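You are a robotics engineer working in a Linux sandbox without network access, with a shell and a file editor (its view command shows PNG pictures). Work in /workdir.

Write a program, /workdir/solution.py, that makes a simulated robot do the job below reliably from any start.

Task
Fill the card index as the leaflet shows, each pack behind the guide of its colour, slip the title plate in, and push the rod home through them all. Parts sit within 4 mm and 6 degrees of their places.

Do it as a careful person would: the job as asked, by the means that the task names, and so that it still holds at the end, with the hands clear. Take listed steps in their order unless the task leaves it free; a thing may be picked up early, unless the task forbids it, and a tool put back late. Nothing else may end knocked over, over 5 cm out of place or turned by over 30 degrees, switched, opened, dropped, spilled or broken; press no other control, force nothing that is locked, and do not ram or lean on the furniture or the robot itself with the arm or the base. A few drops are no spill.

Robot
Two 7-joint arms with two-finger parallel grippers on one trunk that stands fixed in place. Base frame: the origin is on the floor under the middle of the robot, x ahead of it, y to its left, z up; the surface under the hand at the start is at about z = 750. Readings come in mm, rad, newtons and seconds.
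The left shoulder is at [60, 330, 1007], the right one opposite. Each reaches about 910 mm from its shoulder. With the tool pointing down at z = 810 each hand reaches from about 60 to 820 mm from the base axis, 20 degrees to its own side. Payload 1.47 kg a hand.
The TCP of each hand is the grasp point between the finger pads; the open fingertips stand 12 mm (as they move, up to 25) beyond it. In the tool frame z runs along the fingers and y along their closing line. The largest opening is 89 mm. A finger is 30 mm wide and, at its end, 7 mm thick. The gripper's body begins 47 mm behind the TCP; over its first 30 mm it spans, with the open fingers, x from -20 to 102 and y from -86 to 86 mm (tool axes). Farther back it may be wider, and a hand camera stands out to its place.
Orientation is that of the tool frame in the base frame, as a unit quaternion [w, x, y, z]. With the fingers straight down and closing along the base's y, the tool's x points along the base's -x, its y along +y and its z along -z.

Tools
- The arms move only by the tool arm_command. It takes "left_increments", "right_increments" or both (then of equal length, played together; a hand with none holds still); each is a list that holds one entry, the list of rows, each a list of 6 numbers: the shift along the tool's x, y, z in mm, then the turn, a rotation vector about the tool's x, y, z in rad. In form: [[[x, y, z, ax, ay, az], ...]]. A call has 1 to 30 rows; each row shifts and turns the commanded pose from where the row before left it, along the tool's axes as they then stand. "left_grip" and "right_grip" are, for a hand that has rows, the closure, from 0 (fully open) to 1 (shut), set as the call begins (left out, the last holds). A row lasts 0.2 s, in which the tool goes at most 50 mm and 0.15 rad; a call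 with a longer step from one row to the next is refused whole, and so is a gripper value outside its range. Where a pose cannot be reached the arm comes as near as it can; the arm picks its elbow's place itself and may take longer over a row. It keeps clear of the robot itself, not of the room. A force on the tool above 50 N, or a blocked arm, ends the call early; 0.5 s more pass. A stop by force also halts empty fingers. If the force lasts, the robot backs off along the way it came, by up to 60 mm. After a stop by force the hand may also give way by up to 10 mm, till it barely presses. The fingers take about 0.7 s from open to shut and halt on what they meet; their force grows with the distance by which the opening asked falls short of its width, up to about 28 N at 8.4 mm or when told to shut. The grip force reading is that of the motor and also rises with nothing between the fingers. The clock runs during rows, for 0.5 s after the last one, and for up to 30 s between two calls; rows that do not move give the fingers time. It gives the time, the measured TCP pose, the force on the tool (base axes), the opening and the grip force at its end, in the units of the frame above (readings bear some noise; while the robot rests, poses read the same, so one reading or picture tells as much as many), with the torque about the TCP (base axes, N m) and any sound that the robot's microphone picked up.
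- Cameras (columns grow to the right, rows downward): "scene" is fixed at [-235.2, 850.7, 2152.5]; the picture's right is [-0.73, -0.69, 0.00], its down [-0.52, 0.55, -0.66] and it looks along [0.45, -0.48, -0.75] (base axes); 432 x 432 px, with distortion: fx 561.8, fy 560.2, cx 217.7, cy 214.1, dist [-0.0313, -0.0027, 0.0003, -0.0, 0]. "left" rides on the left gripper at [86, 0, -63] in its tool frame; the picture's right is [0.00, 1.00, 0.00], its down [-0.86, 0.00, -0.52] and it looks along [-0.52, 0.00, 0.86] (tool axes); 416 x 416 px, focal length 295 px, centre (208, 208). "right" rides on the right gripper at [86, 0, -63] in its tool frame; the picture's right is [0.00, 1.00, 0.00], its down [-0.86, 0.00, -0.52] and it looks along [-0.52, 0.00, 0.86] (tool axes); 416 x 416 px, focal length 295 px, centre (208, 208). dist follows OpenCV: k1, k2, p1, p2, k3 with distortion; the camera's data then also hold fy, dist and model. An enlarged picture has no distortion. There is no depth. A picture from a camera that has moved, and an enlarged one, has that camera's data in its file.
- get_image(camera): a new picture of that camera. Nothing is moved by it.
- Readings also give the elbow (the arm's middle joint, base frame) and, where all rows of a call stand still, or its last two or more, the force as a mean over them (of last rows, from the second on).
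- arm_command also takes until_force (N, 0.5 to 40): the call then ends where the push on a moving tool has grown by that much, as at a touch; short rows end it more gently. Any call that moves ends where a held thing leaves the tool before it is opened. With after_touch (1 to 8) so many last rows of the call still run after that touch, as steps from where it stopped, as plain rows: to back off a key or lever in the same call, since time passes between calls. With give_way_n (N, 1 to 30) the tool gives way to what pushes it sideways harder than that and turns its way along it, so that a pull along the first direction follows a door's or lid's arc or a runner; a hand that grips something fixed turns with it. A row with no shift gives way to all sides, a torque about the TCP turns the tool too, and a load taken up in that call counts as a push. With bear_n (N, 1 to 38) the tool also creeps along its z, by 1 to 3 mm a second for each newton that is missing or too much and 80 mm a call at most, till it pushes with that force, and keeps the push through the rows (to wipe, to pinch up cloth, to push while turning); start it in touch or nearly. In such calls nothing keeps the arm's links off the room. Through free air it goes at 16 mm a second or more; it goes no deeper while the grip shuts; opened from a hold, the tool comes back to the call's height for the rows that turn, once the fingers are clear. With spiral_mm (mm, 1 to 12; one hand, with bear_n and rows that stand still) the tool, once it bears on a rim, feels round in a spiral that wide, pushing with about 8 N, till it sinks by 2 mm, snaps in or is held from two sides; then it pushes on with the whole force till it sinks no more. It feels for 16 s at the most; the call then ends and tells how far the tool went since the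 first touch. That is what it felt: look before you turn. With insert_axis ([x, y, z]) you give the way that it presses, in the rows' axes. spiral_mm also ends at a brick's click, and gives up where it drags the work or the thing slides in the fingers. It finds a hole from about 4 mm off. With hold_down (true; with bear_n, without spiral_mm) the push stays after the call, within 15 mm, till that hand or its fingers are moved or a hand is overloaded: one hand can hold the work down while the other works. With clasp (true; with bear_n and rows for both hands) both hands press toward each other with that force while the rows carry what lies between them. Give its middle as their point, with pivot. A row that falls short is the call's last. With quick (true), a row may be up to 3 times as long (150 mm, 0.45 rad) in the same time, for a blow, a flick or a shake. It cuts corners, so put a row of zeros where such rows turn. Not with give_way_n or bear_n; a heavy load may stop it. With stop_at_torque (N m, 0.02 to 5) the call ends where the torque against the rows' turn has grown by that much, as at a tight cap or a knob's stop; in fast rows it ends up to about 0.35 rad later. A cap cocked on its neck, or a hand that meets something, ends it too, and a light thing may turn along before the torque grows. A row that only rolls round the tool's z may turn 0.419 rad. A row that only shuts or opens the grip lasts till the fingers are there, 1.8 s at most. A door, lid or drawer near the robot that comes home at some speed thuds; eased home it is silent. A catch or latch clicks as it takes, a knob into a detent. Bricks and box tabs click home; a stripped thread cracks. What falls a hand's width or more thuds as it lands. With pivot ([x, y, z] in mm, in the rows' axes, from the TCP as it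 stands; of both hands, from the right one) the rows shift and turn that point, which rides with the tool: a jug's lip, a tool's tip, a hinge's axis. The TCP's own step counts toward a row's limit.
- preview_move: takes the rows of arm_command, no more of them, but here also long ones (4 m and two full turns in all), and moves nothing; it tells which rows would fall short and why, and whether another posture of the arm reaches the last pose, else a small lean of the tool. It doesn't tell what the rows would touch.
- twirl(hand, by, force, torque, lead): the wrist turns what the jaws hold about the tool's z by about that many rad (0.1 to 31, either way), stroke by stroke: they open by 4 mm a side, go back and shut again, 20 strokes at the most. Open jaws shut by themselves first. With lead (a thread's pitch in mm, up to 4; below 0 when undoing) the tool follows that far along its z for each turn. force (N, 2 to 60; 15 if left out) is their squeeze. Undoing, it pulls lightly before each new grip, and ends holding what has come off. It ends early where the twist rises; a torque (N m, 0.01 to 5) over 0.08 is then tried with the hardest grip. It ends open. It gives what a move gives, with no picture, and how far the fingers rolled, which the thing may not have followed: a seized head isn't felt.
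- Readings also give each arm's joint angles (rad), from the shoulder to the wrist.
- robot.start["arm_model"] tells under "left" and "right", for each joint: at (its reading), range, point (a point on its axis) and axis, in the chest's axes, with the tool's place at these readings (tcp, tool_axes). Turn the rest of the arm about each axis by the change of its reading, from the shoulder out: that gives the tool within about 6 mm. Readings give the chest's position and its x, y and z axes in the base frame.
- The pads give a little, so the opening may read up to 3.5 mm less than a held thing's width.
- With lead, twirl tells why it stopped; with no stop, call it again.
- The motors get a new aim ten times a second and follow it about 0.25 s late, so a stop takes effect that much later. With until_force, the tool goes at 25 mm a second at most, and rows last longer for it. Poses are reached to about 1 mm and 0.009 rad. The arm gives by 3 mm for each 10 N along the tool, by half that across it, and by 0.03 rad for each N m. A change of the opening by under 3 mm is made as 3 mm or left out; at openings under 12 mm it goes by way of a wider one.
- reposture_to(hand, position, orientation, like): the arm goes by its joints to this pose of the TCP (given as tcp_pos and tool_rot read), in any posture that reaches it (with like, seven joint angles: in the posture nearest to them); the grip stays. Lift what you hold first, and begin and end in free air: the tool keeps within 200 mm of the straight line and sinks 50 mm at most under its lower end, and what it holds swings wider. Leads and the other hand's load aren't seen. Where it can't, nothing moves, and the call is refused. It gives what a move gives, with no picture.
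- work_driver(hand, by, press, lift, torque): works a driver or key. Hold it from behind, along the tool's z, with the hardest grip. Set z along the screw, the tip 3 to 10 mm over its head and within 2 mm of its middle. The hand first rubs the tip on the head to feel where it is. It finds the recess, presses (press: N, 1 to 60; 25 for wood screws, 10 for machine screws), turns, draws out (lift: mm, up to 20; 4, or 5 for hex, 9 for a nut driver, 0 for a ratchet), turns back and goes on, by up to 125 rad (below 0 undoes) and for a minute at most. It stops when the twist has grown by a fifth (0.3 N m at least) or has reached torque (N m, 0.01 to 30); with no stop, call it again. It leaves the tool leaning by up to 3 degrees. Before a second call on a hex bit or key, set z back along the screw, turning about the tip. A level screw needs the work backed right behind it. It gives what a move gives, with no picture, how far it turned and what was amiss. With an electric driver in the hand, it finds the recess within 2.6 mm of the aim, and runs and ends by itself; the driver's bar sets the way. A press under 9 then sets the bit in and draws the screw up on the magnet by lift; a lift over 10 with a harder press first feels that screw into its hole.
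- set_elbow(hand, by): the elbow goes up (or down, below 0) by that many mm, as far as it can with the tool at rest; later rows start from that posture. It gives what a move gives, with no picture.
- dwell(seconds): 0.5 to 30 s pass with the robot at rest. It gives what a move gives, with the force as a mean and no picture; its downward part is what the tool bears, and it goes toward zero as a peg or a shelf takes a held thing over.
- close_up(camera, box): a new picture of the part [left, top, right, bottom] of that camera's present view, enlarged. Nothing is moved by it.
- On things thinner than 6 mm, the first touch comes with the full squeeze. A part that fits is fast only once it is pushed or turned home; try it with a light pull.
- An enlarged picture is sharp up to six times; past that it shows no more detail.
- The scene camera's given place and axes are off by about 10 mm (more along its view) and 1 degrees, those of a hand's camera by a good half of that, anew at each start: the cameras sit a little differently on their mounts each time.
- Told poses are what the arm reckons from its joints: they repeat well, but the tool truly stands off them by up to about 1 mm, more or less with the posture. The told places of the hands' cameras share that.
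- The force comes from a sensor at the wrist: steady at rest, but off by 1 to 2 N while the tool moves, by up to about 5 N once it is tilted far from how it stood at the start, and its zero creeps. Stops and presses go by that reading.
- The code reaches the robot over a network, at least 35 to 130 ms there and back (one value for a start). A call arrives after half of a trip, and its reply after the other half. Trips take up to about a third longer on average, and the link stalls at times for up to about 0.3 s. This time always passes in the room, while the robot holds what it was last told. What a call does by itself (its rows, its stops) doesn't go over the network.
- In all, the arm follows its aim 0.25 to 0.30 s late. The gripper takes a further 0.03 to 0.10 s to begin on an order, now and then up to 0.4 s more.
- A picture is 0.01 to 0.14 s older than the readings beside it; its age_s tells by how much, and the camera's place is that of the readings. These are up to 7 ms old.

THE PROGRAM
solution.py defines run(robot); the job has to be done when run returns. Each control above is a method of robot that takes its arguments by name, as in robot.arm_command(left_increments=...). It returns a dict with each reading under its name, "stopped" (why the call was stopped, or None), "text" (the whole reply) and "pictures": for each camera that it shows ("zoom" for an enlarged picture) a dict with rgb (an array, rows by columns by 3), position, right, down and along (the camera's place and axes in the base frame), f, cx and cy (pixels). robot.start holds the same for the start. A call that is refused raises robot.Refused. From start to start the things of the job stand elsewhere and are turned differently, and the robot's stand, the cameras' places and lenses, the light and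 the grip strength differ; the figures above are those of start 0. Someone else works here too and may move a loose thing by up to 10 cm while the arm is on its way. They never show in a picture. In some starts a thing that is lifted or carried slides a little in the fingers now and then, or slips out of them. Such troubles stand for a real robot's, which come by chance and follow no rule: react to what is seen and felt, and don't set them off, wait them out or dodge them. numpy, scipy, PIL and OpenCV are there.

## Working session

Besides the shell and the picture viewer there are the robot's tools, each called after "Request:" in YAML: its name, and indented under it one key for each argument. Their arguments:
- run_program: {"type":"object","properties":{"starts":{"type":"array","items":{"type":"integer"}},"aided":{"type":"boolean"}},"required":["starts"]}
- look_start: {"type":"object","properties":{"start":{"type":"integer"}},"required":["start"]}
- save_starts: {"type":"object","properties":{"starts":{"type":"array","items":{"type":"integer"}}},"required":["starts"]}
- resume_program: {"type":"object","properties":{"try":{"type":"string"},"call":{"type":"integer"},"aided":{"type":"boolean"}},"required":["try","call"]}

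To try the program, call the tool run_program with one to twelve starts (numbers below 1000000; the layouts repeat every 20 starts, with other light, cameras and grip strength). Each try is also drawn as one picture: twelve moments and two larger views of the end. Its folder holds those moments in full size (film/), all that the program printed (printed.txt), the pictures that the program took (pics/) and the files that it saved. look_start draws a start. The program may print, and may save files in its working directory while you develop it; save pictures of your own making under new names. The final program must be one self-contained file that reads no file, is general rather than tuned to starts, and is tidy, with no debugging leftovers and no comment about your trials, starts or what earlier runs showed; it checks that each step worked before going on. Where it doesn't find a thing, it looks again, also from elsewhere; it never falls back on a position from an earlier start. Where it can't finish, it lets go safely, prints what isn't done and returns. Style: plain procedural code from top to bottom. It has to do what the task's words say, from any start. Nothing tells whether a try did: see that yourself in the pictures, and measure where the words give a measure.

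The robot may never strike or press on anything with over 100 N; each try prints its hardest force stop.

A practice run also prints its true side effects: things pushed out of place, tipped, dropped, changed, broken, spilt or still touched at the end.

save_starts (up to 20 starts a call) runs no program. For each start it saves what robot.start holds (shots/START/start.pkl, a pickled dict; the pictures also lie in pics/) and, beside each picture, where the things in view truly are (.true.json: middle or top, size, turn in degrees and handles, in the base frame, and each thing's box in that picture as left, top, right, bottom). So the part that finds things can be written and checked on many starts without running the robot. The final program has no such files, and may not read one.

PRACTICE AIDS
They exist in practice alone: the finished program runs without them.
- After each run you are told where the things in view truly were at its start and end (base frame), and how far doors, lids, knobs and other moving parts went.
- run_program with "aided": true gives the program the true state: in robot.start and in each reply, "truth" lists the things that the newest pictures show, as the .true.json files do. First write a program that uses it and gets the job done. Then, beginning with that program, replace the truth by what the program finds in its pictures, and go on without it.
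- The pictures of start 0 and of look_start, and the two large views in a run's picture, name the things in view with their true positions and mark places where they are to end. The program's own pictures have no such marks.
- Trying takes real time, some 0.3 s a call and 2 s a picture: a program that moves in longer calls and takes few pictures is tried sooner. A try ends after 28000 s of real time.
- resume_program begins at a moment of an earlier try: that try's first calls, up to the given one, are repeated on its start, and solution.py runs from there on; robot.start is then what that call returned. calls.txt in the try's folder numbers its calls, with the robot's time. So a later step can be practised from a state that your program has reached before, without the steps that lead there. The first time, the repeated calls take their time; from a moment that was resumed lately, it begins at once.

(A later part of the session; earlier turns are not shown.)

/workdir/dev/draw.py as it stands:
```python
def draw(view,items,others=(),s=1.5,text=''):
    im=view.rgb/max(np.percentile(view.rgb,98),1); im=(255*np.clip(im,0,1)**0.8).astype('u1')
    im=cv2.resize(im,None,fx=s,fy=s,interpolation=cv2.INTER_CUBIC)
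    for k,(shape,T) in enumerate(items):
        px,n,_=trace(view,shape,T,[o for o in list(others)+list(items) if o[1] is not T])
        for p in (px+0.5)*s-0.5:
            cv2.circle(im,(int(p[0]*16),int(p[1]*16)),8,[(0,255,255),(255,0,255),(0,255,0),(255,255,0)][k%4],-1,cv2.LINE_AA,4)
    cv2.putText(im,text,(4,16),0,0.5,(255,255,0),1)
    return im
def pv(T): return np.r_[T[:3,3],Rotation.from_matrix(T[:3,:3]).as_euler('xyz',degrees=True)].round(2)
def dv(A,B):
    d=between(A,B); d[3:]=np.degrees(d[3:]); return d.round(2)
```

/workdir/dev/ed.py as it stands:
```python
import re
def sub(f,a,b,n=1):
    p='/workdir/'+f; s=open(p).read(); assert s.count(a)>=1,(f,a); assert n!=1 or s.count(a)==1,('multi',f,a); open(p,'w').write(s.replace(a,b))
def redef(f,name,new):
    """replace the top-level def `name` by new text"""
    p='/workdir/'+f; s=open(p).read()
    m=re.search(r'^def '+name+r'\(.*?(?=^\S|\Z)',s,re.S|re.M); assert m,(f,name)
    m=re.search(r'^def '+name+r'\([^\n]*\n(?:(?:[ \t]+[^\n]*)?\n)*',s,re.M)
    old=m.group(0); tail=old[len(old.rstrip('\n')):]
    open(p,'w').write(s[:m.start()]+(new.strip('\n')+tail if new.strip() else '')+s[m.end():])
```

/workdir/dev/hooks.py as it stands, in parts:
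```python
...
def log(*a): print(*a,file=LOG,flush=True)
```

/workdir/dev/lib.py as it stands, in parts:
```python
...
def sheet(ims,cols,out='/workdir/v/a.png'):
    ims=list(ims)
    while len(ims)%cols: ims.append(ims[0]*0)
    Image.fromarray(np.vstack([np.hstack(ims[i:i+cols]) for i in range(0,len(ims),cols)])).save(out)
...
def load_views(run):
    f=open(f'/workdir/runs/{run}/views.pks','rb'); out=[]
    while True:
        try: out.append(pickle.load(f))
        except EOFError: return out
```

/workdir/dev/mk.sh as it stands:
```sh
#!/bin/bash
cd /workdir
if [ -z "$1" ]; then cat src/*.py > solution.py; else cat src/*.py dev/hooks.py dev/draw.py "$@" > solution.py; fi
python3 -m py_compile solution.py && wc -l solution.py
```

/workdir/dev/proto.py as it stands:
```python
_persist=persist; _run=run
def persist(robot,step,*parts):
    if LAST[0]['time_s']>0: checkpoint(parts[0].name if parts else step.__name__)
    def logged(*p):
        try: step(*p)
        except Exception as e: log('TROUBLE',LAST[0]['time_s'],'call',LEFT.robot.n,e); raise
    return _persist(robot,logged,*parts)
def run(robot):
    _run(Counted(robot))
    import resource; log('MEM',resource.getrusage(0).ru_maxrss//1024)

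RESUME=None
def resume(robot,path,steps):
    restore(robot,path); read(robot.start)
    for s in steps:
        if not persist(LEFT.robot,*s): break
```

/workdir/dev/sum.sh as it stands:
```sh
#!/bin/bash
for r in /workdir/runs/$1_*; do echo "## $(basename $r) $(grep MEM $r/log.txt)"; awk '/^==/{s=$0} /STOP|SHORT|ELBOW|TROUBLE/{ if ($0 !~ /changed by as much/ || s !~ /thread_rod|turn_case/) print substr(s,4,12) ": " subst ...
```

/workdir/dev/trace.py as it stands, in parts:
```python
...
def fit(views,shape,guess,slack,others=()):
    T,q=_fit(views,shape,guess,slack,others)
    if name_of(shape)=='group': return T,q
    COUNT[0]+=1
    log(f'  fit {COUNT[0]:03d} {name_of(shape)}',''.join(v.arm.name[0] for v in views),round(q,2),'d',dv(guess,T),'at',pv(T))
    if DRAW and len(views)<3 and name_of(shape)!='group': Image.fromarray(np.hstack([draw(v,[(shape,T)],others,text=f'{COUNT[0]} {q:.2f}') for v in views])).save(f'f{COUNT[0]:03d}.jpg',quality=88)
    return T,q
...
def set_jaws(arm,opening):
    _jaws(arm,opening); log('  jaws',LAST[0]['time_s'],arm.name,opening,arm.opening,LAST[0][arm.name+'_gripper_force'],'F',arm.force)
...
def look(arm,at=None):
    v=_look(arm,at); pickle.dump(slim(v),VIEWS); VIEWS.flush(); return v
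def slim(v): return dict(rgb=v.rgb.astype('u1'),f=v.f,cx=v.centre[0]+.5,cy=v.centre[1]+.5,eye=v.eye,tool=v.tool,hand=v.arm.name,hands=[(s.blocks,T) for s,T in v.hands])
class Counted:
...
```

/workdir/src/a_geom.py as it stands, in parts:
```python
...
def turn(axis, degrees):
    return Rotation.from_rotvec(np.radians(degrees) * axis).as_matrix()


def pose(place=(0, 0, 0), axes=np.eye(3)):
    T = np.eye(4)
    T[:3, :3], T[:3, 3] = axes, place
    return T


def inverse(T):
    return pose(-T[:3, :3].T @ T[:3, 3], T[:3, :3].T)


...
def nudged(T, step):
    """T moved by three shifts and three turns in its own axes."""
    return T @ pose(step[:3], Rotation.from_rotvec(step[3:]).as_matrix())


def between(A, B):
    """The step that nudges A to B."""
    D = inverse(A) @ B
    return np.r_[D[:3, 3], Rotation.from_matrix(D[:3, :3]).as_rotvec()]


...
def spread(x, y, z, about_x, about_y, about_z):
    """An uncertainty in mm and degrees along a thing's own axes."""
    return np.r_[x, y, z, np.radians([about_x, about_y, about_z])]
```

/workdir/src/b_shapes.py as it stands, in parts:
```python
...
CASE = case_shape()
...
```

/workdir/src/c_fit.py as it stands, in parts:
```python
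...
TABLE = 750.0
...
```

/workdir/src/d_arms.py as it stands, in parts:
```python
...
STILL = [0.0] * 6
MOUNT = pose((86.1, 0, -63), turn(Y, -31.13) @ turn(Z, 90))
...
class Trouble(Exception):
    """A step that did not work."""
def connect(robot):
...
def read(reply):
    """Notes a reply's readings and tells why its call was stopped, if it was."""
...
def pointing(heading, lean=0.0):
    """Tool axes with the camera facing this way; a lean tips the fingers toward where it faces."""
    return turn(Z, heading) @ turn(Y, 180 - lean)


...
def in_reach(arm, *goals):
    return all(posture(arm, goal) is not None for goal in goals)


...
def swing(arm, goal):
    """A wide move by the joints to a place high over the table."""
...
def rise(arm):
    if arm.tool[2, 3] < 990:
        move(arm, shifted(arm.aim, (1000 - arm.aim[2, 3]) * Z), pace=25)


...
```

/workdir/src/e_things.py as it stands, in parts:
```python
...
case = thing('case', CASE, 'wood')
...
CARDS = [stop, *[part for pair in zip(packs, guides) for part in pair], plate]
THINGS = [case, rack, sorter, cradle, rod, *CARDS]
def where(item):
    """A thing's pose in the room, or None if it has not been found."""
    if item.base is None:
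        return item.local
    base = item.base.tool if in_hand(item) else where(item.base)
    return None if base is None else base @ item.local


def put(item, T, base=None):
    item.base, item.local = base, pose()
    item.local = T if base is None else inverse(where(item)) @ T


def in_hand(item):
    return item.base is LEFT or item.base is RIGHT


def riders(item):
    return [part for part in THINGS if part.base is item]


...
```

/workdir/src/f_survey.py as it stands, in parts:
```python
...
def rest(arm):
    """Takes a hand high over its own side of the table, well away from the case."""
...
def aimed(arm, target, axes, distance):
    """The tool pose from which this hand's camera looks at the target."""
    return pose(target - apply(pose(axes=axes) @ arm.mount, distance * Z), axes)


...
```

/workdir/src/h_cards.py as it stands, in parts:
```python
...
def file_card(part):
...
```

```bash
cd /workdir && dev/sum.sh 027; grep -B6 -A12 'slipped' runs/027_start92/log.txt | cut -c1-180 | head -40; grep -B4 -A14 'row 26' runs/027_start106/log.txt | cut -c1-180 | head -30; grep -h paint runs/027_*/log.txt | awk '{a[$2]=a[$2] " " $3} END{for(k in a) print k; }' >/dev/null; grep -h paint runs/027_*/log.txt | sort -k2,2 -k3,3n | awk '{if(n[$2]++<6) a[$2]=a[$2] " " $3} END{for(k in a) print k,a[k]}'
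```

```text
## 027_start102 MEM 222
title plate :   STOP 865.4 stopped in row 10 (right hand): the force on the tool changed by as much as was asked; the comman
## 027_start106 MEM 227
turn_case ca:   STOP 112.5 stopped in row 26 (left hand): the held thing left the tool; the commanded pose is now the measur
orange pack :   STOP 242.1 stopped in row 5 (left hand): the held thing left the tool; the commanded pose is now the measure
yellow guide:   STOP 773.4 stopped in row 13 (right hand): the force on the tool changed by as much as was asked; the comman
grey guide c:   STOP 906.9 stopped in row 17 (right hand): the force on the tool changed by as much as was asked; the comman
## 027_start109 MEM 223
## 027_start92 MEM 249
orange pack :   STOP 216.4 stopped in row 6 (left hand): the held thing left the tool; the commanded pose is now the measure
orange pack : TROUBLE 216.4 call 134 the orange pack slipped from the fingers
orange pack : TROUBLE 248.6 call 158 the orange pack was not where it had stood
orange pack : TROUBLE 285.9 call 181 the orange pack was not where it had stood
orange pack : TROUBLE 323.4 call 204 the orange pack was not where it had stood
orange pack : TROUBLE 360.8 call 227 the orange pack was not where it had stood
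## 027_start95 MEM 222
## 027_start96 MEM 222
## 027_start97 MEM 248
## 027_start98 MEM 222
  fit 027 case l 0.79 d [-0.16 -0.7   0.25  0.01  0.01 -0.11] at [481.18  24.74 750.02   0.01   0.01 -90.4 ]
  fit 028 case r 0.63 d [ 0.25  3.01 -0.15  0.19 -0.15  0.24] at [484.18  24.48 749.87   0.2   -0.14 -90.16]
  fit 029 pack lr 0.76 d [-0.13 -0.06 -0.99 -0.05  0.01 -0.03] at [654.42  24.33 814.21  -0.2    3.1  -90.27]
  settle left 4.5 [0.16 0.08 0.11] 0.25 F [-0.2  0.3 -0.6] w 12.1 j3 0.326
  STOP 216.4 stopped in row 6 (left hand): the held thing left the tool; the commanded pose is now the measured one
  glide 216.4 left {'pace': 2, 'until_force': 5} miss [  3.83   0.68 -15.08   0.21  -3.5   -0.14] F [-0.4  0.4  0. ] w 0.0 True
TROUBLE 216.4 call 134 the orange pack slipped from the fingers
  jaws 223.3 left 26.0 26.8 0.1 F [-0.1  0.3  0.1]
  fit 030 pack l 0.38 d [-3.   -0.88 -0.06 -0.03 -0.02 -0.1 ] at [601.05 313.56 757.94  -0.03  -0.02   8.13]
  match rack 0.65 [601.66 332.16 750.01   0.09  -0.01   8.24]
TROUBLE 248.6 call 158 the orange pack was not where it had stood
  jaws 260.0 left 26.0 26.8 0.0 F [ 0.   0.1 -0.1]
  fit 031 pack l 0.39 d [-0.72 -0.51 -0.07  0.02  0.01 -0.15] at [603.61 313.74 757.93   0.02   0.01   8.09]
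  match rack 0.67 [600.89 332.38 750.39   0.2    0.04   8.25]
TROUBLE 285.9 call 181 the orange pack was not where it had stood
  jaws 296.5 left 26.0 26.8 0.1 F [-0.2  0.3 -0.1]
  fit 032 pack l 0.32 d [-0.62 -0.2  -0.08  0.01  0.01 -0.8 ] at [602.89 314.27 757.92   0.01   0.01   7.45]
  match rack 0.67 [601.53 332.28 750.02   0.18   0.01   8.13]
TROUBLE 323.4 call 204 the orange pack was not where it had stood
  fit 010 case l 0.68 d [ 0.22 -0.28  0.54  0.05 -0.05  0.1 ] at [527.67  23.13 750.94   0.05  -0.05 123.29]
  settle left 3.0 [-0.28 -0.44  0.06] 0.23 F [ 0.  -0.2 -0.1] w 36.9 j3 -0.08
  glide 105.4 left {'pace': 3, 'until_force': 4} miss [ 0.12  0.28 -0.06 -0.22 -0.07  0.04] F [-0.1 -0.1 -0.1] w 36.9 False
  jaws 106.9 left 0 13.5 27.2 F [-0.3  0.7  0. ]
  STOP 112.5 stopped in row 26 (left hand): the held thing left the tool; the commanded pose is now the measured one
  glide 112.5 left {'pace': 20} miss [-48.59 -33.76 -70.4    0.12   0.12  66.96] F [ 0.2 -0.1 -0.3] w 0.0 True
TROUBLE 112.5 call 60 the left hand did not get there (stopped in row 26 (left hand): the held thing left the tool; the commanded pose is now the measured one)
  jaws 113.7 left 15.0 15.9 0.1 F [-0.1 -0.3  0. ]
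  match case 0.51 [ 476.08   99.38  750.64   -0.11    0.09 -167.92]
  jaws 146.7 right 36 36.3 0.1 F [ 0.1 -0.2  0.3]
  fit 011 case r 0.8 d [ 0.1   0.26  0.81 -0.07  0.03  0.14] at [ 476.04   99.11  750.81   -0.07    0.03 -167.78]
  fit 012 case r 0.76 d [ 0.06  0.44  0.15 -0.09 -0.01  0.11] at [ 476.07   98.67  750.95   -0.09   -0.01 -167.67]
  settle right 1.3 [-0.13  0.22 -0.05] 0.19 F [ 0.  -0.3  0.1] w 36.3 j3 0.04
  glide 155.8 right {'pace': 3, 'until_force': 4} miss [ 0.62  0.38 -0.15 -0.18  0.14  0.15] F [-0.1 -0.2  0.1] w 36.3 False
  jaws 157.0 right 0 13.5 27.9 F [-0.4 -0.3  0.1]
  glide 166.4 right {'pace': 4, 'until_force': 9} miss [-0.2   0.5  -1.1  -0.34  0.23 -0.11] F [-0.4  0.  -0.2] w 13.5 False
  jaws 167.6 right 36 36.0 0.2 F [-0.2  0.   0.2]
  fit 013 case r 0.76 d [-0.19 -0.49 -0.15  0.01  0.04  0.19] at [379.51   0.19 749.85   0.01   0.04 -89.81]
== back stop call 97 t 174.9
  jaws 181.6 right 89 88.8 0.2 F [ 0.1 -0.2  0.2]
  jaws 182.8 left 28.0 28.8 0.1 F [ 0.  -0.6  0. ]
orange  0.31 0.38 0.44 0.48 0.57 0.62
red  0.14 0.15 0.17 0.17 0.22 0.24
grey  0.15 0.42 0.43 0.44 0.51 0.52
yellow  0.38 0.39 0.4 0.45 0.47 0.48
pink  0.5 0.5 0.57 0.6 0.6 0.61
black  0.57 0.57 0.59 0.6 0.61 0.63
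green  0.6 0.64 0.65 0.72 0.74 0.74
blue  0.59 0.59 0.61 0.61 0.63 0.63
```

```bash
cd /workdir && cat > /tmp/t.py <<'E'
exec(open('/workdir/dev/lib.py').read())
V=load_views('027_start96'); print(len(V))
W=[i for i,v in enumerate(V) if v['rgb'].shape[0]>416]; print(W)
sheet([cv2.resize(V[i]['rgb'],(500,500),interpolation=cv2.INTER_AREA) for i in [W[0],W[3],W[6],W[9],W[33],W[36],W[39],W[41]]],4)
E
python3 /tmp/t.py
```

```text
120
[]Traceback (most recent call last):
  File "/tmp/t.py", line 4, in <module>
    sheet([cv2.resize(V[i]['rgb'],(500,500),interpolation=cv2.INTER_AREA) for i in [W[0],W[3],W[6],W[9],W[33],W[36],W[39],W[41]]],4)
                                                                                    ~^^^
IndexError: list index out of range
```

View /workdir/v/a.png

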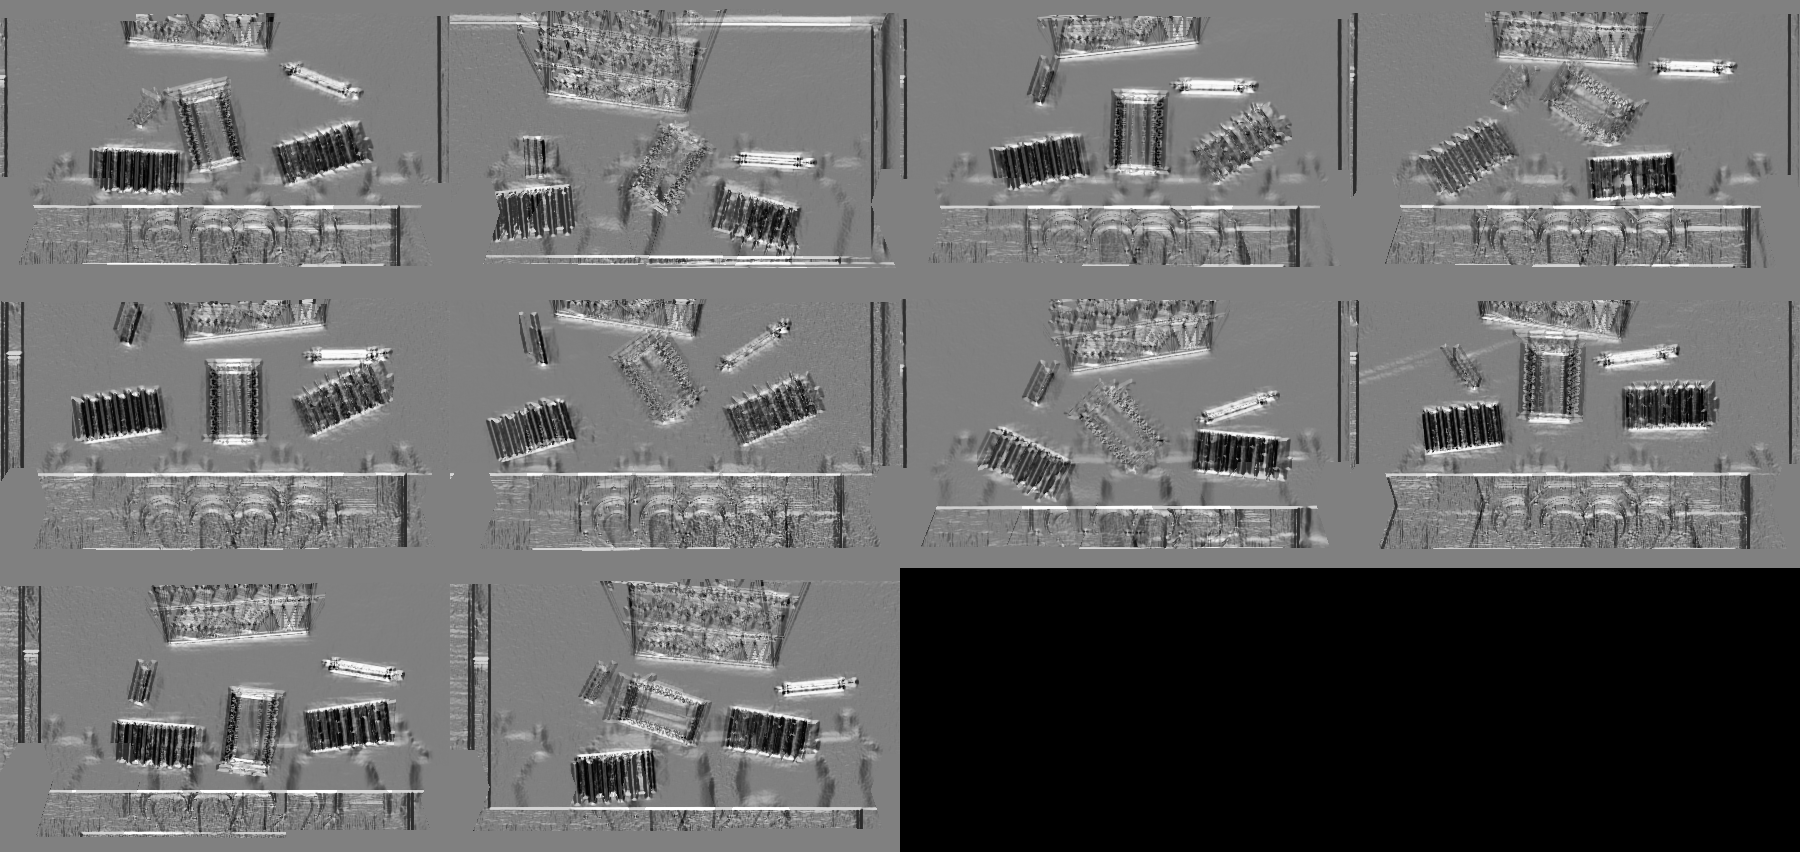

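```bash
cd /workdir && cat > /tmp/t.py <<'E'
exec(open('/workdir/dev/lib.py').read())
V=load_views('027_start96')
W=[i for i,v in enumerate(V) if v['f']>320]; print(len(W))
sheet([V[i]['rgb'] for i in [W[0],W[3],W[6],W[9],W[30],W[33],W[36],W[-7]]],4)
E
python3 /tmp/t.py
```

```text
47
```

View /workdir/v/a.png

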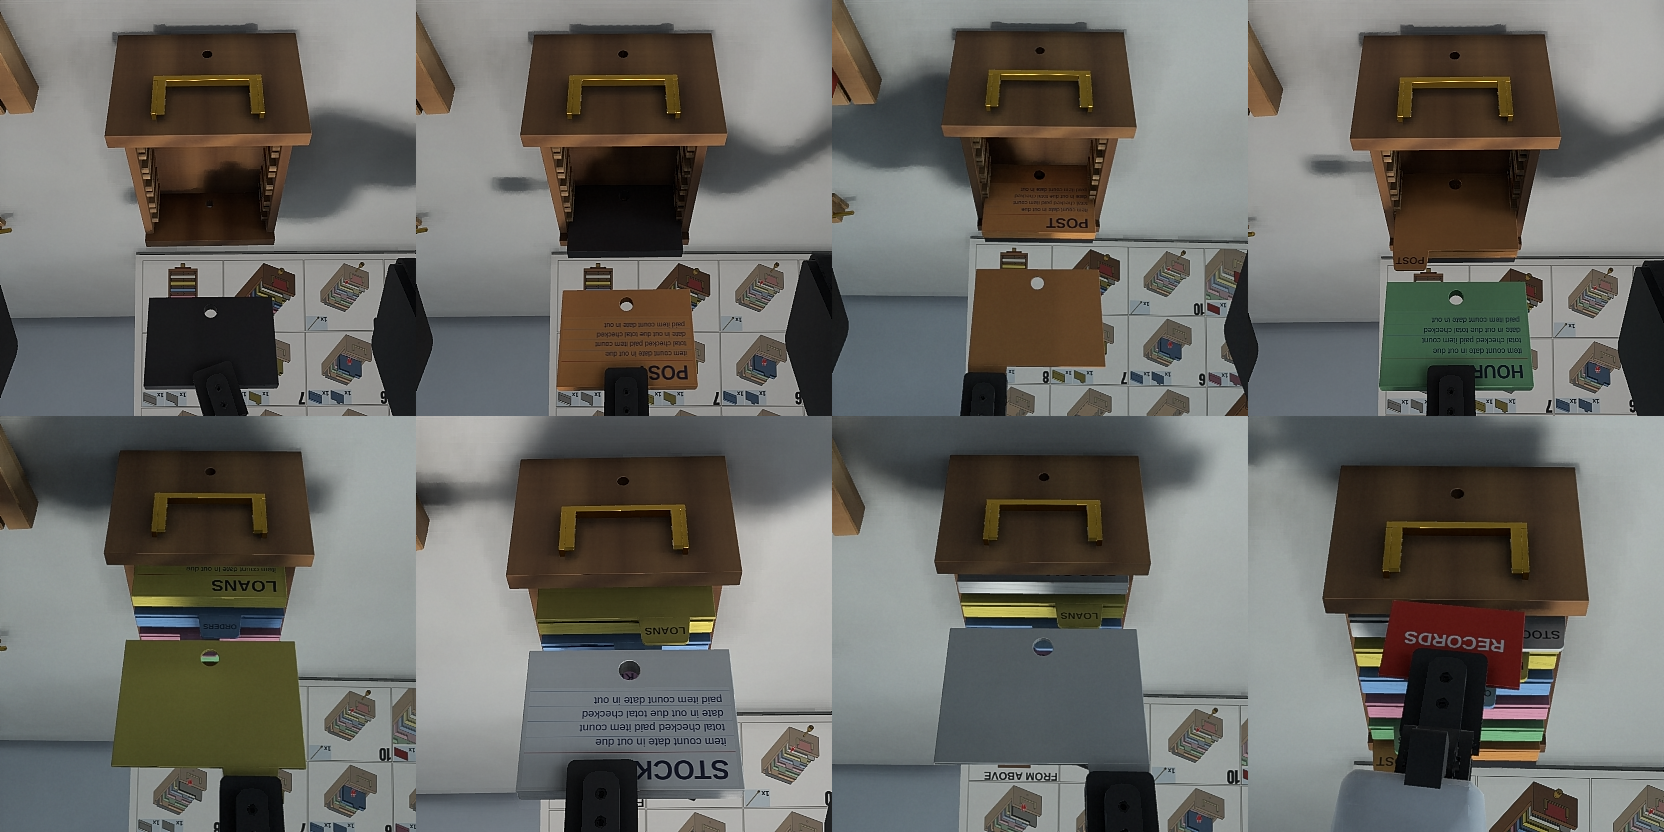

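```bash
cd /workdir && cat > /tmp/e.py <<'E'
exec(open('/workdir/dev/ed.py').read())
redef('src/f_survey.py','calibrate','''
def circle(arm, target, distance):
    """Views of a point from all round."""
    views = []
    rest(arm.other)
    for heading in 180 - 30 * arm.side + np.array([-105, -35, 35, 105]):
        goals = [aimed(arm, target, turn(Y, -tilt) @ pointing(heading), distance) for tilt in (20, 32, 44)]
        goals = [goal for goal in goals if in_reach(arm, goal)]
        if goals:
            swing(arm, goals[0])
            views.append(look(arm))
    return views


def calibrate(arm):
    """Finds how the camera really sits on the hand, from views of the case."""
    middle = pose((0, 107, 40))
    tools, sightings = [], []
    for view in circle(arm, (case.local @ middle)[:3, 3], 310):
        T, share = fit([view], CASE, case.local, spread(7, 7, 7, 1, 1, 2))
        if share > 0.55:
            tools.append(view.tool)
            sightings.append(inverse(view.eye) @ T @ middle)
    if len(tools) < 3:
        raise Trouble(f'the {arm.name} camera could not be checked against the case')

    def misfit(x):
        T = nudged(case.local, (x[6], x[7], 0, 0, 0, x[8])) @ middle
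        return np.ravel([between(T, tool @ nudged(MOUNT, x[:6]) @ seen) / spread(0.3, 0.3, 0.4, 0.2, 0.2, 0.1)
                         for tool, seen in zip(tools, sightings)])

    x = least_squares(misfit, np.zeros(9), loss='soft_l1', x_scale='jac').x
    arm.mount = nudged(MOUNT, x[:6])
    case.local = nudged(case.local, (x[6], x[7], 0, 0, 0, x[8]))
''')
E
python3 /tmp/e.py; cat > dev/drop.py <<'E'

# ---- injected drops
_play=play; DROPS={}
def play(arm,rows,**o):
    held=[t for t in riders(arm) if DROPS.get(t.name) is not None]
    if held and arm.opening>1 and not any(k.endswith('_grip') for k in o):
        n=DROPS[held[0].name]; moving=sum(any(r) for r in rows)
        if n<moving:
            DROPS[held[0].name]=None
            if n and _play(arm,rows[:n],**o): return 'blocked'
            log('DROP',held[0].name,'at',pv(where(held[0])),'in case',pv(inverse(case.local)@where(held[0])) if held[0] is not case else '')
            _play(arm,(rows[n:n+2]+[STILL]*2)[:2],**{arm.name+'_grip':1-(arm.opening+8)/90})
            _play(arm,[STILL],**{arm.name+'_grip':1.0})
            return 'the held thing left the tool'
        DROPS[held[0].name]-=moving
    return _play(arm,rows,**o)
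def start_seed(robot): return int(robot.start['pictures']['left']['rgb'].sum())%100000
E
cat > /tmp/x.py <<'E'
def run(robot):
    robot=Counted(robot); connect(robot); rnd=np.random.default_rng(start_seed(robot))
    persist(robot,survey); persist(robot,turn_case)
    last=rnd.integers(3,14); early=rnd.choice(last,3,replace=False)
    for k,part in enumerate(CARDS[:last+1]):
        if k==last: DROPS[part.name]=rnd.integers(19,28)
        elif k in early: DROPS[part.name]=rnd.integers(6,17)
        try: file_card(part)
        except Trouble as e:
            log('TROUBLE',e)
            if not in_hand(part): continue
            arm=part.base; P=where(part); put(part,None) if False else None
            part.base,part.local=None,None
            rise(arm); set_jaws(arm,89)
            V=circle(arm,(*P[:2,3],TABLE+40),360); rest(arm)
            pickle.dump(dict(name=part.name,last=P,views=[slim(v) for v in V],things={t.name:(t.base and t.base.name,t.local) for t in THINGS}),open(f'fall{k:02d}.pkl','wb'))
E
dev/mk.sh dev/trace.py dev/proto.py dev/drop.py /tmp/x.py
```

```text
1329 solution.py
```

Request:
run_program:
  starts: [201,202,203,204,205,206,207,208]

```text
start 201: the program ran to its end; ended at 733 s after 503 calls; force stops 0; side effects: none; picture: runs/028_start201/film.png
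truly, at the start (base frame, mm): index case middle [645.0, -36.0, 794.0], turned -167.0 degrees; index pack middle [560.0, 269.0, 795.0], turned 2.0 degrees; tab guide middle [474.0, -383.0, 805.0], turned -10.0 degrees; index pack middle [563.0, 161.0, 795.0], turned 2.0 degrees; tab guide middle [491.0, -288.0, 805.0], turned -10.0 degrees; index pack middle [558.0, 341.0, 795.0], turned 2.0 degrees; tab guide middle [469.0, -415.0, 805.0], turned -10.0 degrees; index pack middle [562.0, 197.0, 795.0], turned 2.0 degrees; tab guide middle [497.0, -257.0, 805.0], turned -10.0 degrees; index pack middle [559.0, 305.0, 795.0], turned 2.0 degrees; tab guide middle [480.0, -352.0, 805.0], turned -10.0 degrees; index pack middle [561.0, 233.0, 795.0], turned 2.0 degrees; tab guide middle [485.0, -320.0, 805.0], turned -10.0 degrees; back stop middle [698.0, 215.0, 785.0], turned -30.0 degrees; title plate middle [502.0, -225.0, 778.0], turned -10.0 degrees; brass rod middle [705.0, -320.0, 770.0], turned 18.0 degrees
truly, at the end (base frame, mm): index case middle [574.0, -1.0, 794.0], turned -90.0 degrees; index pack middle [561.0, 269.0, 795.0], turned 2.0 degrees; tab guide middle [474.0, -382.0, 805.0], turned -10.0 degrees; index pack middle [532.0, -2.0, 795.0], turned -90.0 degrees; tab guide middle [491.0, -289.0, 805.0], turned -10.0 degrees; index pack middle [560.0, -1.0, 795.0], turned -90.0 degrees; tab guide middle [467.0, -413.0, 805.0], turned -10.0 degrees; index pack middle [588.0, -1.0, 795.0], turned -90.0 degrees; tab guide middle [574.0, 0.0, 805.0], turned -90.0 degrees; index pack middle [557.0, 305.0, 795.0], turned 2.0 degrees; tab guide middle [535.0, -287.0, 819.0], turned -5.0 degrees; index pack middle [644.0, -1.0, 795.0], turned -90.0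 degrees; tab guide middle [631.0, -1.0, 805.0], turned -90.0 degrees; back stop middle [664.0, -1.0, 793.0], turned -90.0 degrees; title plate middle [502.0, -225.0, 778.0], turned -10.0 degrees; brass rod middle [705.0, -320.0, 770.0], turned 18.0 degrees

start 202: the program ran to its end; ended at 678 s after 468 calls; force stops 0; side effects: none; picture: runs/028_start202/film.png
truly, at the start (base frame, mm): index case middle [568.0, 66.0, 794.0], turned 117.0 degrees; index pack middle [473.0, 331.0, 795.0], turned -26.0 degrees; tab guide middle [477.0, -264.0, 805.0], turned 10.0 degrees; index pack middle [425.0, 234.0, 795.0], turned -26.0 degrees; tab guide middle [461.0, -169.0, 805.0], turned 10.0 degrees; index pack middle [505.0, 395.0, 795.0], turned -26.0 degrees; tab guide middle [482.0, -295.0, 805.0], turned 10.0 degrees; index pack middle [441.0, 266.0, 795.0], turned -26.0 degrees; tab guide middle [456.0, -138.0, 805.0], turned 10.0 degrees; index pack middle [489.0, 363.0, 795.0], turned -26.0 degrees; tab guide middle [472.0, -232.0, 805.0], turned 10.0 degrees; index pack middle [457.0, 298.0, 795.0], turned -26.0 degrees; tab guide middle [466.0, -201.0, 805.0], turned 10.0 degrees; back stop middle [663.0, 343.0, 785.0], turned -29.0 degrees; title plate middle [450.0, -106.0, 778.0], turned 10.0 degrees; brass rod middle [750.0, -167.0, 770.0], turned 3.0 degrees
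truly, at the end (base frame, mm): index case middle [523.0, 31.0, 794.0], turned -90.0 degrees; index pack middle [473.0, 330.0, 795.0], turned -26.0 degrees; tab guide middle [477.0, -264.0, 805.0], turned 10.0 degrees; index pack middle [481.0, 30.0, 795.0], turned -90.0 degrees; tab guide middle [461.0, 27.0, 820.0], turned -97.0 degrees; index pack middle [509.0, 30.0, 795.0], turned -90.0 degrees; tab guide middle [495.0, 31.0, 805.0], turned -90.0 degrees; index pack middle [520.0, 258.0, 776.0], turned -26.0 degrees; tab guide middle [523.0, 32.0, 805.0], turned -90.0 degrees; index pack middle [565.0, 32.0, 795.0], turned -90.0 degrees; tab guide middle [550.0, -77.0, 787.0], turned -42.0 degrees; index pack middle [531.0, 154.0, 787.0], turned -61.0 degrees; tab guide middle [579.0, 31.0, 805.0], turned -90.0 degrees; back stop middle [634.0, 373.0, 785.0], turned -38.0 degrees; title plate middle [450.0, -106.0, 778.0], turned 10.0 degrees; brass rod middle [750.0, -167.0, 770.0], turned 3.0 degrees

start 203: the program ran to its end; ended at 751 s after 503 calls; force stops 0; side effects: none; picture: runs/028_start203/film.png
truly, at the start (base frame, mm): index case middle [472.0, -3.0, 794.0], turned 77.0 degrees; index pack middle [439.0, 234.0, 795.0], turned -7.0 degrees; tab guide middle [410.0, -312.0, 805.0], turned -3.0 degrees; index pack middle [427.0, 127.0, 795.0], turned -7.0 degrees; tab guide middle [415.0, -217.0, 805.0], turned -3.0 degrees; index pack middle [448.0, 306.0, 795.0], turned -7.0 degrees; tab guide middle [408.0, -344.0, 805.0], turned -3.0 degrees; index pack middle [431.0, 162.0, 795.0], turned -7.0 degrees; tab guide middle [417.0, -185.0, 805.0], turned -3.0 degrees; index pack middle [444.0, 270.0, 795.0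], turned -7.0 degrees; tab guide middle [411.0, -280.0, 805.0], turned -3.0 degrees; index pack middle [435.0, 198.0, 795.0], turned -7.0 degrees; tab guide middle [413.0, -249.0, 805.0], turned -3.0 degrees; back stop middle [571.0, 203.0, 785.0], turned 30.0 degrees; title plate middle [419.0, -153.0, 778.0], turned -3.0 degrees; brass rod middle [636.0, -342.0, 770.0], turned -12.0 degrees
truly, at the end (base frame, mm): index case middle [482.0, -10.0, 794.0], turned -91.0 degrees; index pack middle [413.0, -9.0, 795.0], turned -91.0 degrees; tab guide middle [409.0, -312.0, 805.0], turned -4.0 degrees; index pack middle [441.0, -9.0, 795.0], turned -91.0 degrees; tab guide middle [420.0, -170.0, 793.0], turned -4.0 degrees; index pack middle [470.0, 184.0, 782.0], turned -7.0 degrees; tab guide middle [455.0, -10.0, 805.0], turned -91.0 degrees; index pack middle [497.0, -9.0, 795.0], turned -91.0 degrees; tab guide middle [482.0, -9.0, 805.0], turned -91.0 degrees; index pack middle [524.0, -11.0, 795.0], turned -91.0 degrees; tab guide middle [511.0, -10.0, 805.0], turned -91.0 degrees; index pack middle [552.0, -10.0, 795.0], turned -91.0 degrees; tab guide middle [527.0, -184.0, 764.0], turned 1.0 degrees; back stop middle [572.0, -10.0, 793.0], turned -90.0 degrees; title plate middle [420.0, -152.0, 778.0], turned -4.0 degrees; brass rod middle [636.0, -342.0, 770.0], turned -12.0 degrees

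start 204: the program ran to its end; ended at 582 s after 366 calls; force stops 2, the hardest at 50 N; side effects: index pack orange is still touched; picture: runs/028_start204/film.png
truly, at the start (base frame, mm): index case middle [422.0, 20.0, 794.0], turned 102.0 degrees; index pack middle [417.0, 267.0, 795.0], turned 5.0 degrees; tab guide middle [469.0, -416.0, 805.0], turned 18.0 degrees; index pack middle [427.0, 159.0, 795.0], turned 5.0 degrees; tab guide middle [440.0, -325.0, 805.0], turned 18.0 degrees; index pack middle [411.0, 338.0, 795.0], turned 5.0 degrees; tab guide middle [479.0, -447.0, 805.0], turned 18.0 degrees; index pack middle [424.0, 195.0, 795.0], turned 5.0 degrees; tab guide middle [430.0, -295.0, 805.0], turned 18.0 degrees; index pack middle [414.0, 302.0, 795.0], turned 5.0 degrees; tab guide middle [459.0, -386.0, 805.0], turned 18.0 degrees; index pack middle [420.0, 231.0, 795.0], turned 5.0 degrees; tab guide middle [449.0, -356.0, 805.0], turned 18.0 degrees; back stop middle [598.0, 172.0, 785.0], turned 21.0 degrees; title plate middle [420.0, -264.0, 778.0], turned 18.0 degrees; brass rod middle [597.0, -377.0, 770.0], turned -14.0 degrees
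truly, at the end (base frame, mm): index case middle [482.0, -1.0, 794.0], turned -90.0 degrees; index pack middle [417.0, 267.0, 795.0], turned 5.0 degrees; tab guide middle [469.0, -416.0, 805.0], turned 18.0 degrees; index pack middle [427.0, 159.0, 795.0], turned 5.0 degrees; tab guide middle [439.0, -325.0, 805.0], turned 18.0 degrees; index pack middle [469.0, 0.0, 795.0], turned -90.0 degrees; tab guide middle [454.0, -2.0, 805.0], turned -90.0 degrees; index pack middle [424.0, 195.0, 795.0], turned 5.0 degrees; tab guide middle [482.0, -1.0, 805.0], turned -90.0 degrees; index pack middle [442.0, 226.0, 813.0], turned -19.0 degrees; tab guide middle [464.0, -384.0, 805.0], turned 18.0 degrees; index pack middle [452.0, 173.0, 813.0], turned 5.0 degrees; tab guide middle [539.0, -2.0, 805.0], turned -90.0 degrees; back stop middle [572.0, -1.0, 793.0], turned -90.0 degrees; title plate middle [419.0, -264.0, 778.0], turned 18.0 degrees; brass rod middle [597.0, -377.0, 770.0], turned -14.0 degrees

start 205: the program ran to its end; ended at 309 s after 201 calls; force stops 0; side effects: none; picture: runs/028_start205/film.png
truly, at the start (base frame, mm): index case middle [567.0, 61.0, 794.0], turned 162.0 degrees; index pack middle [387.0, 215.0, 795.0], turned 5.0 degrees; tab guide middle [493.0, -320.0, 805.0], turned -10.0 degrees; index pack middle [396.0, 107.0, 795.0], turned 5.0 degrees; tab guide middle [509.0, -225.0, 805.0], turned -10.0 degrees; index pack middle [381.0, 287.0, 795.0], turned 5.0 degrees; tab guide middle [488.0, -351.0, 805.0], turned -10.0 degrees; index pack middle [393.0, 143.0, 795.0], turned 5.0 degrees; tab guide middle [515.0, -194.0, 805.0], turned -10.0 degrees; index pack middle [384.0, 251.0, 795.0],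 turned 5.0 degrees; tab guide middle [499.0, -288.0, 805.0], turned -10.0 degrees; index pack middle [390.0, 179.0, 795.0], turned 5.0 degrees; tab guide middle [504.0, -257.0, 805.0], turned -10.0 degrees; back stop middle [646.0, 252.0, 785.0], turned -29.0 degrees; title plate middle [520.0, -162.0, 778.0], turned -10.0 degrees; brass rod middle [644.0, -399.0, 770.0], turned 5.0 degrees
truly, at the end (base frame, mm): index case middle [483.0, -24.0, 794.0], turned -89.0 degrees; index pack middle [387.0, 215.0, 795.0], turned 5.0 degrees; tab guide middle [493.0, -320.0, 805.0], turned -10.0 degrees; index pack middle [395.0, 108.0, 795.0], turned 5.0 degrees; tab guide middle [509.0, -225.0, 805.0], turned -10.0 degrees; index pack middle [381.0, 287.0, 795.0], turned 5.0 degrees; tab guide middle [488.0, -351.0, 805.0], turned -10.0 degrees; index pack middle [393.0, 144.0, 795.0], turned 5.0 degrees; tab guide middle [515.0, -193.0, 805.0], turned -10.0 degrees; index pack middle [524.0, -28.0, 825.0], turned -89.0 degrees; tab guide middle [499.0, -288.0, 805.0], turned -10.0 degrees; index pack middle [462.0, 56.0, 801.0], turned -84.0 degrees; tab guide middle [554.0, -123.0, 768.0], turned -10.0 degrees; back stop middle [665.0, 52.0, 757.0], turned -23.0 degrees; title plate middle [520.0, -162.0, 778.0], turned -10.0 degrees; brass rod middle [644.0, -399.0, 770.0], turned 5.0 degrees

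start 206: the program ran to its end; ended at 621 s after 424 calls; force stops 0; side effects: none; picture: runs/028_start206/film.png
truly, at the start (base frame, mm): index case middle [441.0, -33.0, 794.0], turned 124.0 degrees; index pack middle [329.0, 288.0, 795.0], turned 8.0 degrees; tab guide middle [366.0, -359.0, 805.0], turned -19.0 degrees; index pack middle [344.0, 181.0, 795.0], turned 8.0 degrees; tab guide middle [397.0, -268.0, 805.0], turned -19.0 degrees; index pack middle [318.0, 359.0, 795.0], turned 8.0 degrees; tab guide middle [355.0, -389.0, 805.0], turned -19.0 degrees; index pack middle [339.0, 217.0, 795.0], turned 8.0 degrees; tab guide middle [407.0, -238.0, 805.0], turned -19.0 degrees; index pack middle [324.0, 324.0, 795.0], turned 8.0 degrees; tab guide middle [376.0, -329.0, 805.0], turned -19.0 degrees; index pack middle [334.0, 252.0, 795.0], turned 8.0 degrees; tab guide middle [386.0, -299.0, 805.0], turned -19.0 degrees; back stop middle [520.0, 372.0, 785.0], turned -23.0 degrees; title plate middle [417.0, -208.0, 778.0], turned -19.0 degrees; brass rod middle [570.0, -279.0, 770.0], turned -16.0 degrees
truly, at the end (base frame, mm): index case middle [483.0, -1.0, 794.0], turned -90.0 degrees; index pack middle [329.0, 288.0, 795.0], turned 8.0 degrees; tab guide middle [366.0, -359.0, 805.0], turned -19.0 degrees; index pack middle [441.0, 0.0, 815.0], turned -91.0 degrees; tab guide middle [397.0, -268.0, 805.0], turned -19.0 degrees; index pack middle [469.0, -1.0, 795.0], turned -90.0 degrees; tab guide middle [455.0, -1.0, 805.0], turned -90.0 degrees; index pack middle [339.0, 217.0, 795.0], turned 8.0 degrees; tab guide middle [483.0, -1.0, 805.0], turned -90.0 degrees; index pack middle [525.0, -1.0, 795.0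], turned -90.0 degrees; tab guide middle [378.0, -329.0, 805.0], turned -19.0 degrees; index pack middle [553.0, -1.0, 795.0], turned -90.0 degrees; tab guide middle [539.0, -1.0, 805.0], turned -90.0 degrees; back stop middle [543.0, 408.0, 757.0], turned -52.0 degrees; title plate middle [417.0, -208.0, 778.0], turned -19.0 degrees; brass rod middle [570.0, -279.0, 770.0], turned -16.0 degrees

start 207: the program ran to its end; ended at 719 s after 475 calls; force stops 0; side effects: none; picture: runs/028_start207/film.png
truly, at the start (base frame, mm): index case middle [625.0, 120.0, 794.0], turned 107.0 degrees; index pack middle [534.0, 484.0, 795.0], turned 1.0 degrees; tab guide middle [554.0, -201.0, 805.0], turned 10.0 degrees; index pack middle [535.0, 376.0, 795.0], turned 1.0 degrees; tab guide middle [538.0, -107.0, 805.0], turned 10.0 degrees; index pack middle [533.0, 556.0, 795.0], turned 1.0 degrees; tab guide middle [560.0, -233.0, 805.0], turned 10.0 degrees; index pack middle [535.0, 412.0, 795.0], turned 1.0 degrees; tab guide middle [532.0, -75.0, 805.0], turned 10.0 degrees; index pack middle [534.0, 520.0, 795.0], turned 1.0 degrees; tab guide middle [549.0, -170.0, 805.0], turned 10.0 degrees; index pack middle [535.0, 448.0, 795.0], turned 1.0 degrees; tab guide middle [543.0, -138.0, 805.0], turned 10.0 degrees; back stop middle [805.0, 373.0, 785.0], turned 39.0 degrees; title plate middle [527.0, -43.0, 778.0], turned 10.0 degrees; brass rod middle [719.0, -125.0, 770.0], turned 8.0 degrees
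truly, at the end (base frame, mm): index case middle [544.0, 96.0, 794.0], turned -90.0 degrees; index pack middle [534.0, 484.0, 795.0], turned 1.0 degrees; tab guide middle [555.0, -201.0, 805.0], turned 10.0 degrees; index pack middle [500.0, 93.0, 816.0], turned -87.0 degrees; tab guide middle [538.0, -107.0, 805.0], turned 10.0 degrees; index pack middle [409.0, 326.0, 756.0], turned -133.0 degrees; tab guide middle [517.0, 96.0, 805.0], turned -89.0 degrees; index pack middle [558.0, 97.0, 795.0], turned -90.0 degrees; tab guide middle [545.0, 97.0, 805.0], turned -89.0 degrees; index pack middle [531.0, 306.0, 756.0], turned 5.0 degrees; tab guide middle [573.0, 96.0, 805.0], turned -90.0 degrees; index pack middle [615.0, 96.0, 795.0], turned -90.0 degrees; tab guide middle [603.0, -15.0, 769.0], turned 4.0 degrees; back stop middle [635.0, 97.0, 793.0], turned -89.0 degrees; title plate middle [524.0, -44.0, 778.0], turned 10.0 degrees; brass rod middle [719.0, -125.0, 770.0], turned 8.0 degrees

start 208: the program ran to its end; ended at 802 s after 541 calls; force stops 0; side effects: none; picture: runs/028_start208/film.png
truly, at the start (base frame, mm): index case middle [498.0, 44.0, 794.0], turned 56.0 degrees; index pack middle [373.0, 462.0, 795.0], turned 6.0 degrees; tab guide middle [336.0, -281.0, 805.0], turned -16.0 degrees; index pack middle [384.0, 354.0, 795.0], turned 6.0 degrees; tab guide middle [362.0, -188.0, 805.0], turned -16.0 degrees; index pack middle [366.0, 534.0, 795.0], turned 6.0 degrees; tab guide middle [328.0, -312.0, 805.0], turned -16.0 degrees; index pack middle [381.0, 390.0, 795.0], turned 6.0 degrees; tab guide middle [370.0, -157.0, 805.0], turned -16.0 degrees; index pack middle [370.0, 498.0, 795.0], turned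 6.0 degrees; tab guide middle [345.0, -250.0, 805.0], turned -16.0 degrees; index pack middle [377.0, 426.0, 795.0], turned 6.0 degrees; tab guide middle [353.0, -219.0, 805.0], turned -16.0 degrees; back stop middle [527.0, 423.0, 785.0], turned 4.0 degrees; title plate middle [379.0, -127.0, 778.0], turned -16.0 degrees; brass rod middle [521.0, -269.0, 770.0], turned -3.0 degrees
truly, at the end (base frame, mm): index case middle [481.0, 7.0, 794.0], turned -90.0 degrees; index pack middle [320.0, 230.0, 756.0], turned -63.0 degrees; tab guide middle [398.0, 1.0, 824.0], turned -90.0 degrees; index pack middle [440.0, 7.0, 795.0], turned -90.0 degrees; tab guide middle [426.0, 7.0, 805.0], turned -90.0 degrees; index pack middle [428.0, 239.0, 787.0], turned -47.0 degrees; tab guide middle [453.0, 7.0, 805.0], turned -90.0 degrees; index pack middle [495.0, 8.0, 795.0], turned -90.0 degrees; tab guide middle [481.0, 7.0, 805.0], turned -90.0 degrees; index pack middle [523.0, 8.0, 795.0], turned -90.0 degrees; tab guide middle [347.0, -250.0, 805.0], turned -15.0 degrees; index pack middle [551.0, 7.0, 795.0], turned -90.0 degrees; tab guide middle [537.0, 7.0, 805.0], turned -90.0 degrees; back stop middle [544.0, 283.0, 785.0], turned -29.0 degrees; title plate middle [378.0, -126.0, 778.0], turned -15.0 degrees; brass rod middle [521.0, -269.0, 770.0], turned -3.0 degrees
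```

```bash
cd /workdir && cat > /tmp/t.py <<'E'
exec(open('/workdir/dev/lib.py').read())
ims=[]
for k,f in enumerate(sorted(glob.glob('/workdir/runs/028_*/fall*.pkl'))):
    d=pickle.load(open(f,'rb')); v=d['views'][1]
    im=np.ascontiguousarray(np.clip(v['rgb'][48:368,48:368]*1.3,0,255).astype('u1'))
    cv2.putText(im,f"{k} {f[-14:-11]} {d['name']}",(2,14),0,0.5,(255,0,0),2); ims.append(im)
sheet(ims,6)
E
python3 /tmp/t.py
```

```text
(no output)
```

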